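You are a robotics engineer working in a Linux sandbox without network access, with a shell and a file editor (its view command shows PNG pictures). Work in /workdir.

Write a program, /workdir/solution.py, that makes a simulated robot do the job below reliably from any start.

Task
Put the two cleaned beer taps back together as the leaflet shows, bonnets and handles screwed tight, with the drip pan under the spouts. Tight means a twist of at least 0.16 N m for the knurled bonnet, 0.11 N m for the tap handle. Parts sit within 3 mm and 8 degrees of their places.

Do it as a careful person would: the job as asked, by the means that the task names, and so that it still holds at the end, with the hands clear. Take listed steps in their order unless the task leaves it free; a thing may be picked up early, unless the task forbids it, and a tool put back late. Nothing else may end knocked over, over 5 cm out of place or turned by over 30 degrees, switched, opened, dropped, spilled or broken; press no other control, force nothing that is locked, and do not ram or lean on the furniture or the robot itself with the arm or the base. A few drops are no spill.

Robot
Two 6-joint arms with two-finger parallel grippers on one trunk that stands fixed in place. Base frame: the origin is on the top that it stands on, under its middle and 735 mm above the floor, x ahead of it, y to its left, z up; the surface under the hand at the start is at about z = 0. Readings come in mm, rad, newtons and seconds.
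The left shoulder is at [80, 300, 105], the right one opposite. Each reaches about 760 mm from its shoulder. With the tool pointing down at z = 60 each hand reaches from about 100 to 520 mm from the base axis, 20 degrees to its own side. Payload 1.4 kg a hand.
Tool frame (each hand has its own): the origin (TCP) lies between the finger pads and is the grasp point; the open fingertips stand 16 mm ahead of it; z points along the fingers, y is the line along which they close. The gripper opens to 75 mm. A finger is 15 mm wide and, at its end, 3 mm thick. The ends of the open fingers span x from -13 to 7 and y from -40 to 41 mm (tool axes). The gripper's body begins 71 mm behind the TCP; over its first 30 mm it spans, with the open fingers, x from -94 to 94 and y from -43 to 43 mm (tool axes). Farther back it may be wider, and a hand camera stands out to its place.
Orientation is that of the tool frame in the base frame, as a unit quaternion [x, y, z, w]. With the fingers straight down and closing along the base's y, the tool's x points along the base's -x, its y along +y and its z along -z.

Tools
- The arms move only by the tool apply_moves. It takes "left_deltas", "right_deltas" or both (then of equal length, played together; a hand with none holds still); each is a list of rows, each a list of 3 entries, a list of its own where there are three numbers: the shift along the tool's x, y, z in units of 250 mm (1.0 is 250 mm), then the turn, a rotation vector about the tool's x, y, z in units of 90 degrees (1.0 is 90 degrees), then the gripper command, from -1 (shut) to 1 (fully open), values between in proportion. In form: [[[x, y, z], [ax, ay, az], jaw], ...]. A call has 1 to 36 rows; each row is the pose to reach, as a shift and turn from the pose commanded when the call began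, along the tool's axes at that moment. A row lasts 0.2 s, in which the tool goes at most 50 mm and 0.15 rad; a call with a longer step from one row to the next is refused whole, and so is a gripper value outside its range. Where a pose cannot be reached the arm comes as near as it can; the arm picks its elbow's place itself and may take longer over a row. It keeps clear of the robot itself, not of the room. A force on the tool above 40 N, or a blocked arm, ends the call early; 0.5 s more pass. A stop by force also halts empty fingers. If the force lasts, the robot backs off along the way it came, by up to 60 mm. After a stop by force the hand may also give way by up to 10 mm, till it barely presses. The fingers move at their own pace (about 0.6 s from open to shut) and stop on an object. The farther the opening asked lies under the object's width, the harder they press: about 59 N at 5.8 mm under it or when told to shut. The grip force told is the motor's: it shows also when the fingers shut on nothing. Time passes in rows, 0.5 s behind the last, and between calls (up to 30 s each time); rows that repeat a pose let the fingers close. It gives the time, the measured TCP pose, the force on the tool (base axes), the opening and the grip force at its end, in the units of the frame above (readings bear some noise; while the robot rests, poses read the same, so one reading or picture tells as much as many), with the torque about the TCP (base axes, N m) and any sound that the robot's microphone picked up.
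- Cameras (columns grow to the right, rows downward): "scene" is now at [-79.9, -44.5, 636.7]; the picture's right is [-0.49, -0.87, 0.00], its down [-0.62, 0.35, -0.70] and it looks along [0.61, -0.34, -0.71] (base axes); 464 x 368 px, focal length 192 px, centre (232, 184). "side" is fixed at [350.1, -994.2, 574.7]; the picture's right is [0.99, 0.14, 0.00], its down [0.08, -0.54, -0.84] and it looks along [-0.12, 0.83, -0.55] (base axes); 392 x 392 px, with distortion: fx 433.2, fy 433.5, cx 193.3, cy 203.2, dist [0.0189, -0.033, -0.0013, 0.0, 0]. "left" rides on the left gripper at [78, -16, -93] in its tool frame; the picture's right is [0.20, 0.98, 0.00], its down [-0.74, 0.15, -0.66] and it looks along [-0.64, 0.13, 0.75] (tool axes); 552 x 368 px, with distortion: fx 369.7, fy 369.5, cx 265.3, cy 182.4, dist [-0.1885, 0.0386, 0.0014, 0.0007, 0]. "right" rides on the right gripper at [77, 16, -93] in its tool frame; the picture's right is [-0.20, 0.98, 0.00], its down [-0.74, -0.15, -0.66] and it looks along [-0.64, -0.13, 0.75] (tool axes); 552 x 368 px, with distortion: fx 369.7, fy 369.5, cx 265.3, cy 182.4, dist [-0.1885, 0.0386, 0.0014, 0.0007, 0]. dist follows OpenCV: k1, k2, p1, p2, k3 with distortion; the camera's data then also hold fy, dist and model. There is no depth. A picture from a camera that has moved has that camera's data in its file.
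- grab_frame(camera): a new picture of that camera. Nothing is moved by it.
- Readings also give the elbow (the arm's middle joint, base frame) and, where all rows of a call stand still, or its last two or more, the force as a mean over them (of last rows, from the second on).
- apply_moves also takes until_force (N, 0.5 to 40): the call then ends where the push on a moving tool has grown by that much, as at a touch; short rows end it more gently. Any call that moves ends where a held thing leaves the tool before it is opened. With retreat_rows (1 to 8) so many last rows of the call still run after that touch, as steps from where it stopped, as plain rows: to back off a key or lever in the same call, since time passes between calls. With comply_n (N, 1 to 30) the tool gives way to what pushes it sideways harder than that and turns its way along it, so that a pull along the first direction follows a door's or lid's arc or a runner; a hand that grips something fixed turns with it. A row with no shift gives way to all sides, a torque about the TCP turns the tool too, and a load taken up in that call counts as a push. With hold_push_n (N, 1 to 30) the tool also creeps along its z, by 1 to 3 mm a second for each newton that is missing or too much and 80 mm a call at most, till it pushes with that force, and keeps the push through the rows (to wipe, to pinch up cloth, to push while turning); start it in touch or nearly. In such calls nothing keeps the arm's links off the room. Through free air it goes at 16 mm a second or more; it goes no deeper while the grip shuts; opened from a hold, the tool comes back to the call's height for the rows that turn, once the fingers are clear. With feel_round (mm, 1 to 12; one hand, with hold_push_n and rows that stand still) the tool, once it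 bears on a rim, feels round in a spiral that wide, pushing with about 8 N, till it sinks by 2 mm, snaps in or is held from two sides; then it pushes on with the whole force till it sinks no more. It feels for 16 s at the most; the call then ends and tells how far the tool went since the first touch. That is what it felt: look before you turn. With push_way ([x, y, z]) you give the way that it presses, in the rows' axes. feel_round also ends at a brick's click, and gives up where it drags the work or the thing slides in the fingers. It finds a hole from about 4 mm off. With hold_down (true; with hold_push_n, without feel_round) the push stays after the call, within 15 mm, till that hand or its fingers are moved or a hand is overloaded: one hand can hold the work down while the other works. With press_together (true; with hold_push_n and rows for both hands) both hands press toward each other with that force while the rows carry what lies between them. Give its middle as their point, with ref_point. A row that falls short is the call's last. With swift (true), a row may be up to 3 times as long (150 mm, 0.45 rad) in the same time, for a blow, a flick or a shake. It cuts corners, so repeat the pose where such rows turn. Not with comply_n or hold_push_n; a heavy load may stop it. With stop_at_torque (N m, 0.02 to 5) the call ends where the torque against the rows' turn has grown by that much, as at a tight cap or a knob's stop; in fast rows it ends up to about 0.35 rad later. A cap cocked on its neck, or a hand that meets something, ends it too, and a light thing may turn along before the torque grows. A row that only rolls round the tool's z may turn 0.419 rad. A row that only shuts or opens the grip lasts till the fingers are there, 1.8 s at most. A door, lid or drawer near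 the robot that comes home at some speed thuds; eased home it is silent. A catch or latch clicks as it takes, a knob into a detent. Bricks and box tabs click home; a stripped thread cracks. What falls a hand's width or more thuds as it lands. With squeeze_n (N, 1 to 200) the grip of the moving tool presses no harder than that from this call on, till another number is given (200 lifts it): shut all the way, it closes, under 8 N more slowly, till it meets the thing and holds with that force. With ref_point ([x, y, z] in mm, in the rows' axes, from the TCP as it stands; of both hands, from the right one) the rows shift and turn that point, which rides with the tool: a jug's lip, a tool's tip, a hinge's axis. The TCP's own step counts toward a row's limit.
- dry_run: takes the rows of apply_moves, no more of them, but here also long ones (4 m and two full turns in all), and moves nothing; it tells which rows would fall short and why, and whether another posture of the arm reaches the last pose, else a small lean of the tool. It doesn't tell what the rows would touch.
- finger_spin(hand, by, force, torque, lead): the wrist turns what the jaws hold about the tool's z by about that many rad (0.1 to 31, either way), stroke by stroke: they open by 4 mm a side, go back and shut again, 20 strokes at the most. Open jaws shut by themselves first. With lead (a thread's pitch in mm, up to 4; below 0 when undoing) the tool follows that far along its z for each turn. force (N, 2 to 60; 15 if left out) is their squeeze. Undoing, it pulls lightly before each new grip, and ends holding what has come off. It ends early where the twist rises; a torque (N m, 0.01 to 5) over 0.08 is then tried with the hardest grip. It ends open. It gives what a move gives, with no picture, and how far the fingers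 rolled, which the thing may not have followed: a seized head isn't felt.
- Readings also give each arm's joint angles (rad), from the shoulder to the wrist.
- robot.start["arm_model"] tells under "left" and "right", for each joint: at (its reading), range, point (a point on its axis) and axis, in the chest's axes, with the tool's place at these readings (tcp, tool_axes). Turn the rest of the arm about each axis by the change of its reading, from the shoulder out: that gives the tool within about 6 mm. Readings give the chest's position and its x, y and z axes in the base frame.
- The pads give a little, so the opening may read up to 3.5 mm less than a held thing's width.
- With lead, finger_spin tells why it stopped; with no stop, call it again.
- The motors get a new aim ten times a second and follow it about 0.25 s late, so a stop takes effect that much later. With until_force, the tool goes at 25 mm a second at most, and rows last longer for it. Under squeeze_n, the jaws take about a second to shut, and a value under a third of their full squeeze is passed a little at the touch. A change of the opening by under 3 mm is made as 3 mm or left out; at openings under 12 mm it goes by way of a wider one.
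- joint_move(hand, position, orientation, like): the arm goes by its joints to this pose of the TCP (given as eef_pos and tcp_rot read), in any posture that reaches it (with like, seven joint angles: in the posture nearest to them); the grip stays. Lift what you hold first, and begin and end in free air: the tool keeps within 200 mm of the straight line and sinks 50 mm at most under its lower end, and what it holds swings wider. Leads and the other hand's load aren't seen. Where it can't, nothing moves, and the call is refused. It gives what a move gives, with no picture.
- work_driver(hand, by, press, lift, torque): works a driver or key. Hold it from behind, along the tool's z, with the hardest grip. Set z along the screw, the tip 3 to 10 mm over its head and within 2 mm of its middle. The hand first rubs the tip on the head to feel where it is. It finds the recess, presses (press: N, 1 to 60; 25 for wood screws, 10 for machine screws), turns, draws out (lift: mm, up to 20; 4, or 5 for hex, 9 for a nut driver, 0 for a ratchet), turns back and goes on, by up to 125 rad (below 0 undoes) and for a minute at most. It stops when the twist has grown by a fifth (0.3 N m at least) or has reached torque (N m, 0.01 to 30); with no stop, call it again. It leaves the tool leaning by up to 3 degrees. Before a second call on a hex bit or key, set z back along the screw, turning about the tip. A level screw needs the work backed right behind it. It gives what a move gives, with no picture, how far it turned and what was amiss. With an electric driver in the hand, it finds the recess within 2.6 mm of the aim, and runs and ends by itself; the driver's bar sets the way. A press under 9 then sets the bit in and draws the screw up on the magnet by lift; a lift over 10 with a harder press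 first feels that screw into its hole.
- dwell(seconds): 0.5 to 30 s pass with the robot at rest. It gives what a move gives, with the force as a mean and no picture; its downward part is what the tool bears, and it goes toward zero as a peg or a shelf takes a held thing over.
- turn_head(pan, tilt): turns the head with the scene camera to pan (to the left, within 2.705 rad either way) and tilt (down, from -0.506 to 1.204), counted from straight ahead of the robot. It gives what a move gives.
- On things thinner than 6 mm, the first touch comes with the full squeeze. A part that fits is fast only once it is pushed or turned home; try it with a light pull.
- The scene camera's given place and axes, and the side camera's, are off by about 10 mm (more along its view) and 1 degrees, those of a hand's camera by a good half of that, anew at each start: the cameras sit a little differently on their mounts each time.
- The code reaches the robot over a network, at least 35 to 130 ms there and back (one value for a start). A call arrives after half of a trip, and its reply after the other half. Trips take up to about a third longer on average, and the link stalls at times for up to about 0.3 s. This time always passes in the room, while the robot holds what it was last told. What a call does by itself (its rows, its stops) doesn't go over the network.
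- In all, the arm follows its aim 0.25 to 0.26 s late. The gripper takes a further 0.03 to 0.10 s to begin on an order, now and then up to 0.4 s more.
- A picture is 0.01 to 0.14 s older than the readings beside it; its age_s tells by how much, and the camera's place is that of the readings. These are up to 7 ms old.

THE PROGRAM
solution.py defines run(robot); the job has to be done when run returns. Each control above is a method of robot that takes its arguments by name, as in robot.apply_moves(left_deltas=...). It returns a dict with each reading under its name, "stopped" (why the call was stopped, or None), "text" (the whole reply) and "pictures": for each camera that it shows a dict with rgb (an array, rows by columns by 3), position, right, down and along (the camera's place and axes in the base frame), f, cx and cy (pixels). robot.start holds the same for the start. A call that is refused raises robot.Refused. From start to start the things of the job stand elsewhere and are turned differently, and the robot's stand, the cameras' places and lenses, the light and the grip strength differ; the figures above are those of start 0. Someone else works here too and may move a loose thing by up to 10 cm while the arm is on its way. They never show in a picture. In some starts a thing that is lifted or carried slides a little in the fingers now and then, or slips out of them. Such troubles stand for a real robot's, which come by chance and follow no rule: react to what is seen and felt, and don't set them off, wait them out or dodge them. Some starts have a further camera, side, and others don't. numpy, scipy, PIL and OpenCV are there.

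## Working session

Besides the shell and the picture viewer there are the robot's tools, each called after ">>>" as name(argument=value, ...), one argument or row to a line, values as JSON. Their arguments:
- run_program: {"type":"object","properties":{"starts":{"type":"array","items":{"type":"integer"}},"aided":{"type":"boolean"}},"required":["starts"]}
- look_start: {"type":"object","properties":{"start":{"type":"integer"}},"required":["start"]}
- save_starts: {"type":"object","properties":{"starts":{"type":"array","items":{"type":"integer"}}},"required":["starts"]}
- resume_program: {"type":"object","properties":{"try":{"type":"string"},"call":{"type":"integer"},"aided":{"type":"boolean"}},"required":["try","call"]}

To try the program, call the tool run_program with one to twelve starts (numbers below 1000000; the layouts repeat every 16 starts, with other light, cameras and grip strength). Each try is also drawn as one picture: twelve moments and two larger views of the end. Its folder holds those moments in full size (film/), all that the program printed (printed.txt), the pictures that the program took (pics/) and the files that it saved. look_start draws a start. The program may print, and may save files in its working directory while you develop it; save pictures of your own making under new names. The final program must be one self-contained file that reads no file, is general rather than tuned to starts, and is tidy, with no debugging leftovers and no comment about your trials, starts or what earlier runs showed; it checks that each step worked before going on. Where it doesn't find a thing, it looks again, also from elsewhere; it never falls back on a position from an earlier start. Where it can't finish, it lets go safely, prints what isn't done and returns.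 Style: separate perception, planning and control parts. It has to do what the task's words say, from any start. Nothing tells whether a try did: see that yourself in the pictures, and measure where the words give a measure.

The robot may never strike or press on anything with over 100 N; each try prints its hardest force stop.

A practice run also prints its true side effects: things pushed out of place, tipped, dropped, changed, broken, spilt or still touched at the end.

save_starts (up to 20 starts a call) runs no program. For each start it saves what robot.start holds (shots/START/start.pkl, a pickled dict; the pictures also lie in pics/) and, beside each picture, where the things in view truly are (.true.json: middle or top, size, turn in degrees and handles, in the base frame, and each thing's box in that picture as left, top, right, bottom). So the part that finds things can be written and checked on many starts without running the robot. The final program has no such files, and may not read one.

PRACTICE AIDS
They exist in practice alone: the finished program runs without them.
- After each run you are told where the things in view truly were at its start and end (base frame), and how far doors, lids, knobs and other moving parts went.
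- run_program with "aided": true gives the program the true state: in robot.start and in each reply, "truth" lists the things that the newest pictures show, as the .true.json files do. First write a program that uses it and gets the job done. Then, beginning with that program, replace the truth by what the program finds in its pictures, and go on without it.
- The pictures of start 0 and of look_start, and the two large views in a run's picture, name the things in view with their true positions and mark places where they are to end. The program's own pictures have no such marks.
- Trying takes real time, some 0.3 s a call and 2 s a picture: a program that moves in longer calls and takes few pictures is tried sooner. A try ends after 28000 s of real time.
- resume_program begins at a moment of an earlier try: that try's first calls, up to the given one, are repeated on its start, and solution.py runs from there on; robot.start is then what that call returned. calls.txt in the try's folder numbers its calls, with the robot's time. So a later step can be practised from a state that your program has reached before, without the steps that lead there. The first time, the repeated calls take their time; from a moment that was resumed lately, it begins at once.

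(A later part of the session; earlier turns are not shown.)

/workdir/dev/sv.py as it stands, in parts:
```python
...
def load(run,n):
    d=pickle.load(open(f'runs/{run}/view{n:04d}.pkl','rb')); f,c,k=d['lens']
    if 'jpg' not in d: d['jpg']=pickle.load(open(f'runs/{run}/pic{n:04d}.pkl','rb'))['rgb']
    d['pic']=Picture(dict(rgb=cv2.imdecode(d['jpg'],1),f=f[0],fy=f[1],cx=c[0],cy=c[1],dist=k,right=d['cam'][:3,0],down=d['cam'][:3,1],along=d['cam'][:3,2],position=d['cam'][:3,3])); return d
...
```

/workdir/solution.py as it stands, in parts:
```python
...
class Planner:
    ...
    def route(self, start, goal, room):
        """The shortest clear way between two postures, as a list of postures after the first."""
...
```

```bash
cd /workdir && cat > dev/route.py <<'E'
"""where the hand was at each picture of a clean try"""
import sys,glob,json,numpy as np,itertools,os
P={'pan':(350,-570),'sealR':(280,-420),'sealL':(280,-100),'ringR':(280,-485),'ringL':(280,-35),'levR':(355,-420),'levL':(355,-100),'bonR':(360,-500),'bonL':(360,-20),'hanR':(440,-460),'hanL':(440,-60),'R':(372,-308),'L':(372,-212),'front':(270,-260)}
def pics(run): return sorted(glob.glob(f'/workdir/runs/{run}/pics/*_right.json'),key=lambda p:int(os.path.basename(p).split('_')[0]))[1:]
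def tcp(p):
    d=json.load(open(p)); A=np.array([d['right'],d['down'],d['along']]).T; M=np.array([[-.2,.98,0],[-.74,-.15,-.66],[-.64,-.13,.75]]).T
    return np.array(d['position'])-A@M.T@np.array([77,16,-93])
if __name__=='__main__':
  for run in sorted(map(os.path.basename,glob.glob(f'/workdir/runs/{sys.argv[1]}*'))):
    if not os.path.exists(f'/workdir/runs/{run}/calls.txt'): continue
    calls=[l.split()[0] for l in open(f'/workdir/runs/{run}/calls.txt') if 'grab' in l]; seq=[]
    for c,p in list(zip(calls,pics(run)))[17:]:
        t=tcp(p); k=min(P,key=lambda k:np.hypot(*(t[:2]-P[k])))
        if t[2]>125 and k=='front': k='R' if t[1]<-260 else 'L'
        if t[2]>135 and k not in('R','L','hanR','hanL','levR','levL'): k='SEARCH'
        seq.append((k,c))
    print(run,' '.join(f'{k}@{g[0][1]}x{len(g)}' for k,g in ((k,list(g)) for k,g in itertools.groupby(seq,key=lambda s:s[0]))))
E
python dev/route.py 036
```

```text
036_start200 pan@37x5 front@50x8 sealR@77x6 R@88x5 sealL@104x6 L@116x6 levR@138x18 R@185x7 levL@208x7 L@224x5 ringR@239x5 R@251x7 ringL@269x5 L@280x7 bonR@303x5 R@318x17 bonL@436x5 L@447x18 levR@568x1 hanR@570x4 R@580x21 levL@735x1 hanL@738x4 L@751x22
036_start201 pan@37x5 front@51x5 sealL@66x1 front@75x5 sealR@93x6 R@108x4 sealL@121x6 L@134x5 levR@152x17 R@200x5 levL@216x7 L@235x7 ringR@259x5 R@271x8 ringL@293x5 L@305x9 bonR@342x5 R@354x20 bonL@479x5 L@494x19 levR@624x1 hanR@626x4 R@635x21 levL@785x1 hanL@787x4 L@799x24
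036_start204 pan@37x5 front@50x8 sealR@77x6 R@90x5 sealL@106x6 L@122x6 levR@139x18 R@187x6 levL@204x7 L@221x7 ringR@248x5 R@263x8 ringL@286x5 L@301x7 bonR@323x5 R@334x17 bonL@445x5 L@460x17 hanR@578x5 R@593x21 hanL@760x5 L@775x21
036_start205 pan@37x5 front@50x8 sealR@80x6 R@93x5 sealL@107x6 L@120x5 levR@136x17 R@179x7 levL@203x7 L@222x6 ringR@240x5 R@252x8 ringL@276x5 L@287x7 bonR@309x5 R@321x19 bonL@445x5 L@457x17 hanR@572x5 R@583x20 hanL@744x5 L@758x21
036_start206 pan@37x5 front@50x8 sealR@82x6 R@94x6 sealL@115x6 L@128x5 levR@147x17 R@192x6 levL@209x7 L@226x6 ringR@249x5 R@262x7 ringL@282x5 L@297x6 bonR@314x5 R@329x16 bonL@438x5 L@450x19 levR@584x1 hanR@586x4 R@596x21 hanL@752x5 L@763x21
036_start207 pan@37x5 SEARCH@53x1 pan@55x5 front@68x5 sealL@84x1 front@91x5 sealR@109x6 R@121x5 sealL@136x6 L@148x4 levR@161x17 R@209x8 levL@242x8 L@260x8 ringR@295x5 R@310x7 ringL@335x5 L@349x7 bonR@368x5 R@379x16 bonL@491x5 L@505x17 levR@620x1 hanR@622x4 R@631x21 hanL@777x5 L@788x20
036_start208 pan@37x5 front@50x8 sealR@77x6 R@90x5 sealL@109x6 L@121x5 levR@139x17 R@180x6 levL@200x7 L@219x8 ringR@252x5 R@263x7 ringL@284x5 L@298x6 bonR@315x5 R@327x18 bonL@440x5 levL@456x1 bonL@458x5 L@473x17 hanR@587x5 R@598x22 hanL@749x5 L@763x22
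036_start209 pan@37x5 front@49x8 sealR@75x6 R@88x6 sealL@107x6 L@119x5 levR@137x17 R@183x7 levL@204x7 L@222x7 ringR@249x5 R@262x7 ringL@283x5 L@294x7 bonR@312x5 R@323x16 bonL@435x5 L@448x17 hanR@563x5 R@578x19 hanL@726x5 L@741x20
036_start210 pan@37x5 front@53x8 sealR@85x6 R@101x4 sealL@115x6 L@131x5 levR@147x17 R@192x8 levL@227x7 L@244x7 ringR@266x5 R@281x7 ringL@302x5 L@317x7 bonR@336x5 R@349x17 bonL@460x5 L@475x17 hanR@591x5 R@606x22 levL@755x1 hanL@757x4 L@768x22
036_start211 pan@37x5 front@50x8 sealR@80x6 R@94x5 sealL@113x6 L@125x6 levR@149x17 R@193x7 levL@215x8 L@234x7 ringR@260x5 R@275x7 ringL@294x5 L@308x9 bonR@339x5 R@352x21 bonL@477x5 L@492x17 hanR@609x5 R@624x21 hanL@793x5 L@808x21
```

```bash
cd /workdir && export PYTHONPATH=$PYTHONPATH:dev && python - <<'E'
from route import *
import cv2
rows=[]
for run,want in (('036_start207',('45','47','53','55')),('036_start208',None)):
    calls=[l.split()[0] for l in open(f'runs/{run}/calls.txt') if 'grab' in l]; d=dict(zip(calls,pics(run)))
    if want is None: i=calls.index('456'); want=calls[i-2:i+2]
    ims=[]
    for c in want:
        im=cv2.resize(cv2.imread(d[c][:-5]+'.png')[::-1,::-1],None,fx=.6,fy=.6,interpolation=cv2.INTER_AREA); cv2.putText(im,f'{run[-3:]} call {c}',(4,16),0,.5,(0,255,0),1); ims.append(im)
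    rows.append(np.hstack(ims))
cv2.imwrite('tmp/ev036.png',np.vstack(rows))
ims=[]
for s in (200,201,204,205,206,207,208,209,210,211):
    im=cv2.imread(sorted(glob.glob(f'runs/036_start{s}/film/11_*.png'))[0]); im=cv2.resize(im,(300,238),interpolation=cv2.INTER_AREA); cv2.putText(im,str(s),(4,16),0,.5,(0,255,0),1); ims.append(im)
cv2.imwrite('tmp/end036.png',np.vstack([np.hstack(ims[:5]),np.hstack(ims[5:])]))
E
sed -n 446,460p runs/036_start208/calls.txt | tr '\n' ';'; echo; grep -nE "open\(|pickle|truth|import |print\(|start ?[0-9]|trial|debug|TODO" solution.py
```

```text
446 846.6 s apply_moves;447 849.0 s apply_moves;448 849.1 s grab_frame;449 851.0 s apply_moves;450 851.2 s grab_frame;451 856.9 s apply_moves;452 857.7 s joint_move;453 858.9 s apply_moves;454 861.3 s apply_moves;455 862.6 s apply_moves;456 862.7 s grab_frame;457 864.4 s apply_moves;458 864.5 s grab_frame;459 865.8 s apply_moves;460 865.9 s grab_frame;
8:from collections import namedtuple
9:from functools import partial
10:from itertools import product
12:import cv2
13:import numpy as np
14:from scipy.spatial import ConvexHull
15:from scipy.spatial.transform import Rotation
571:    trials = (np.random.default_rng(0).normal(size=(starts, len(sizes))) * np.minimum(1, 3.5 / sizes)
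580:            columns = np.clip(np.round((trials @ basis.T + reach) * 2).astype(int), 0, len(steps) - 1)
583:            trials = np.linalg.solve(information, ((trusted * nearest[rows, columns]) @ basis)[..., None])[..., 0]
584:    return ways @ trials[(np.minimum(total[rows, columns], 1) @ weights - 0.1 * (trials ** 2).sum(1)).argmax()]
1397:            for trial in self.bearing(tip) + sense * np.arange(0, 1.35, 0.1):
1398:                tool = by_tip(tip, trial, pitch)
1401:                yaw = trial
2342:        print(f"The hand could not withdraw: {trouble}.")
2353:        print("Both taps are put together and the drip pan is in place.")
2355:        print(f"Stopped because {trouble}. Not done: {', '.join(task[0] for task in tasks)}.")
```

View /workdir/tmp/ev036.png

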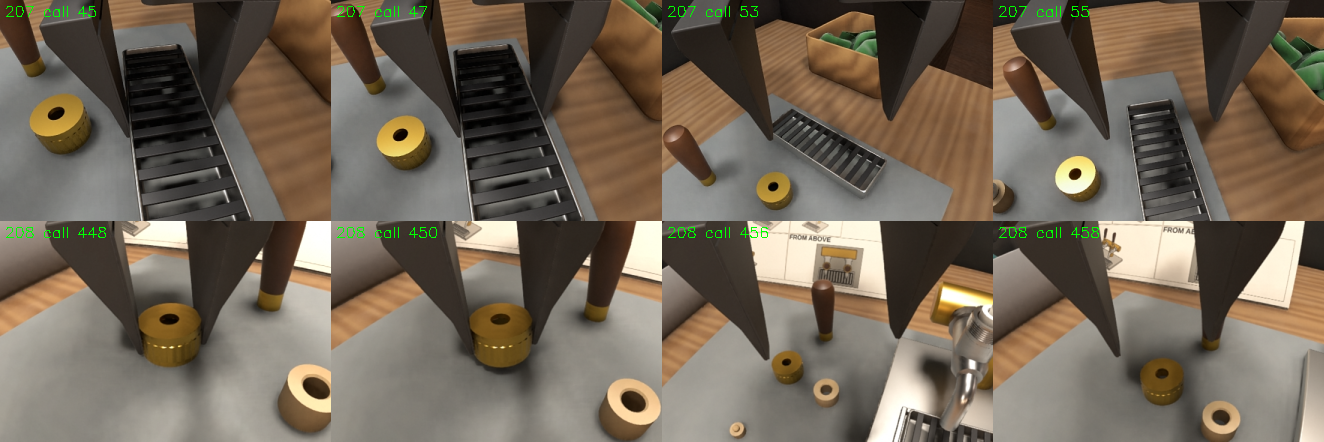

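View /workdir/tmp/end036.png

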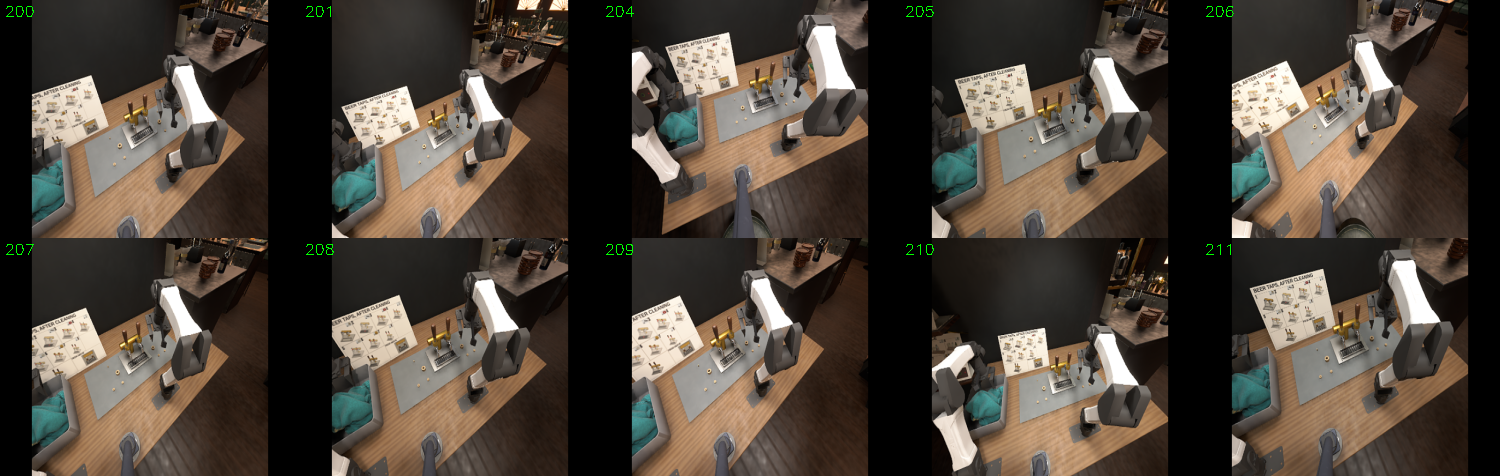

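```bash
cd /workdir && export PYTHONPATH=$PYTHONPATH:dev && python - <<'E'
from route import *
import cv2,subprocess,re
out=subprocess.run(['python','dev/route.py','036'],capture_output=True,text=True).stdout.strip().split('\n'); cols=[]
for line in out:
    run=line.split()[0]; calls=[l.split()[0] for l in open(f'runs/{run}/calls.txt') if 'grab' in l]; ps=pics(run); col=[]
    for nxt,y in (('sealL',-308),('levR',-212),('ringL',-308),('bonR',-212)):
        c=[m[0] for m in re.findall(nxt+r'@(\d+)x(\d+)',line) if int(m[1])>3][0]; p=ps[calls.index(c)-1]; d=json.load(open(p))
        v=np.array([d['right'],d['down'],d['along']])@(np.array([372,y,145])-d['position']); u=v[:2]/v[2]*d['f']+[d['cx'],d['cy']]
        im=cv2.getRectSubPix(cv2.imread(p[:-5]+'.png'),(170,170),tuple(map(float,u)))[::-1,::-1]; im=cv2.resize(im,(145,145),interpolation=cv2.INTER_AREA); cv2.putText(im,run[-3:],(2,12),0,.4,(0,255,0),1); col.append(im)
    cols.append(np.vstack(col))
cv2.imwrite('tmp/seal036.png',np.hstack(cols))
E
cmp solution.py runs/036_start211/solution.py && echo "solution.py is the file that ran"
```

```text
solution.py is the file that ran
```

View /workdir/tmp/seal036.png

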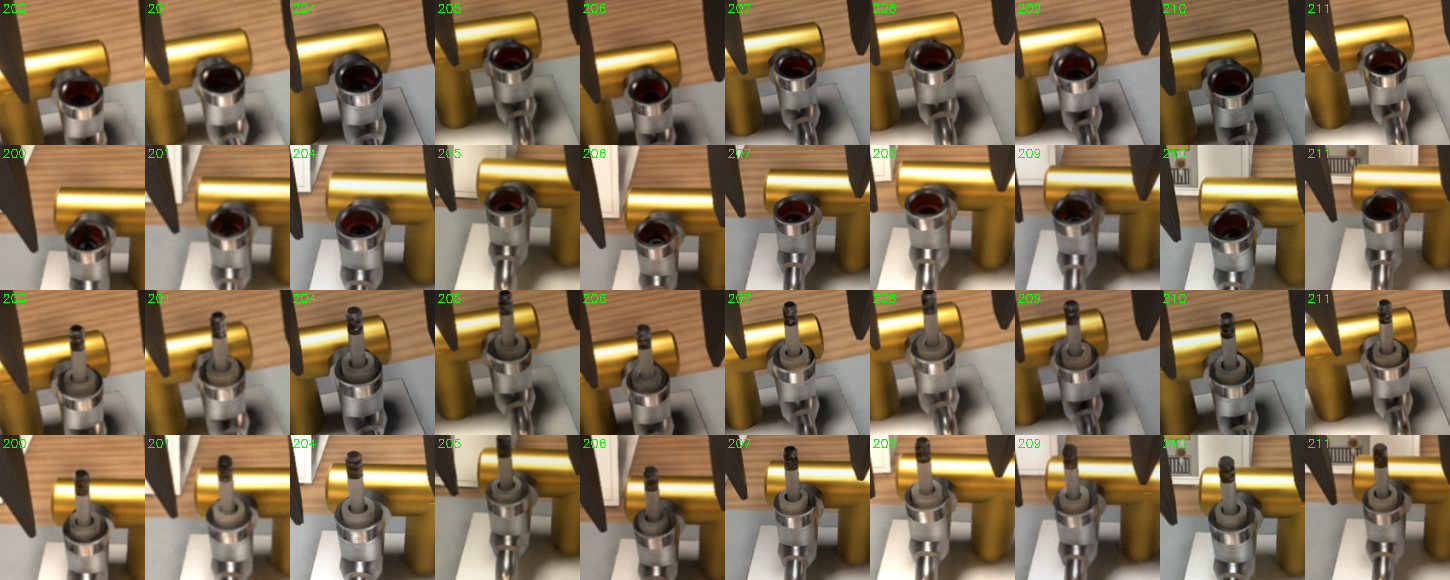

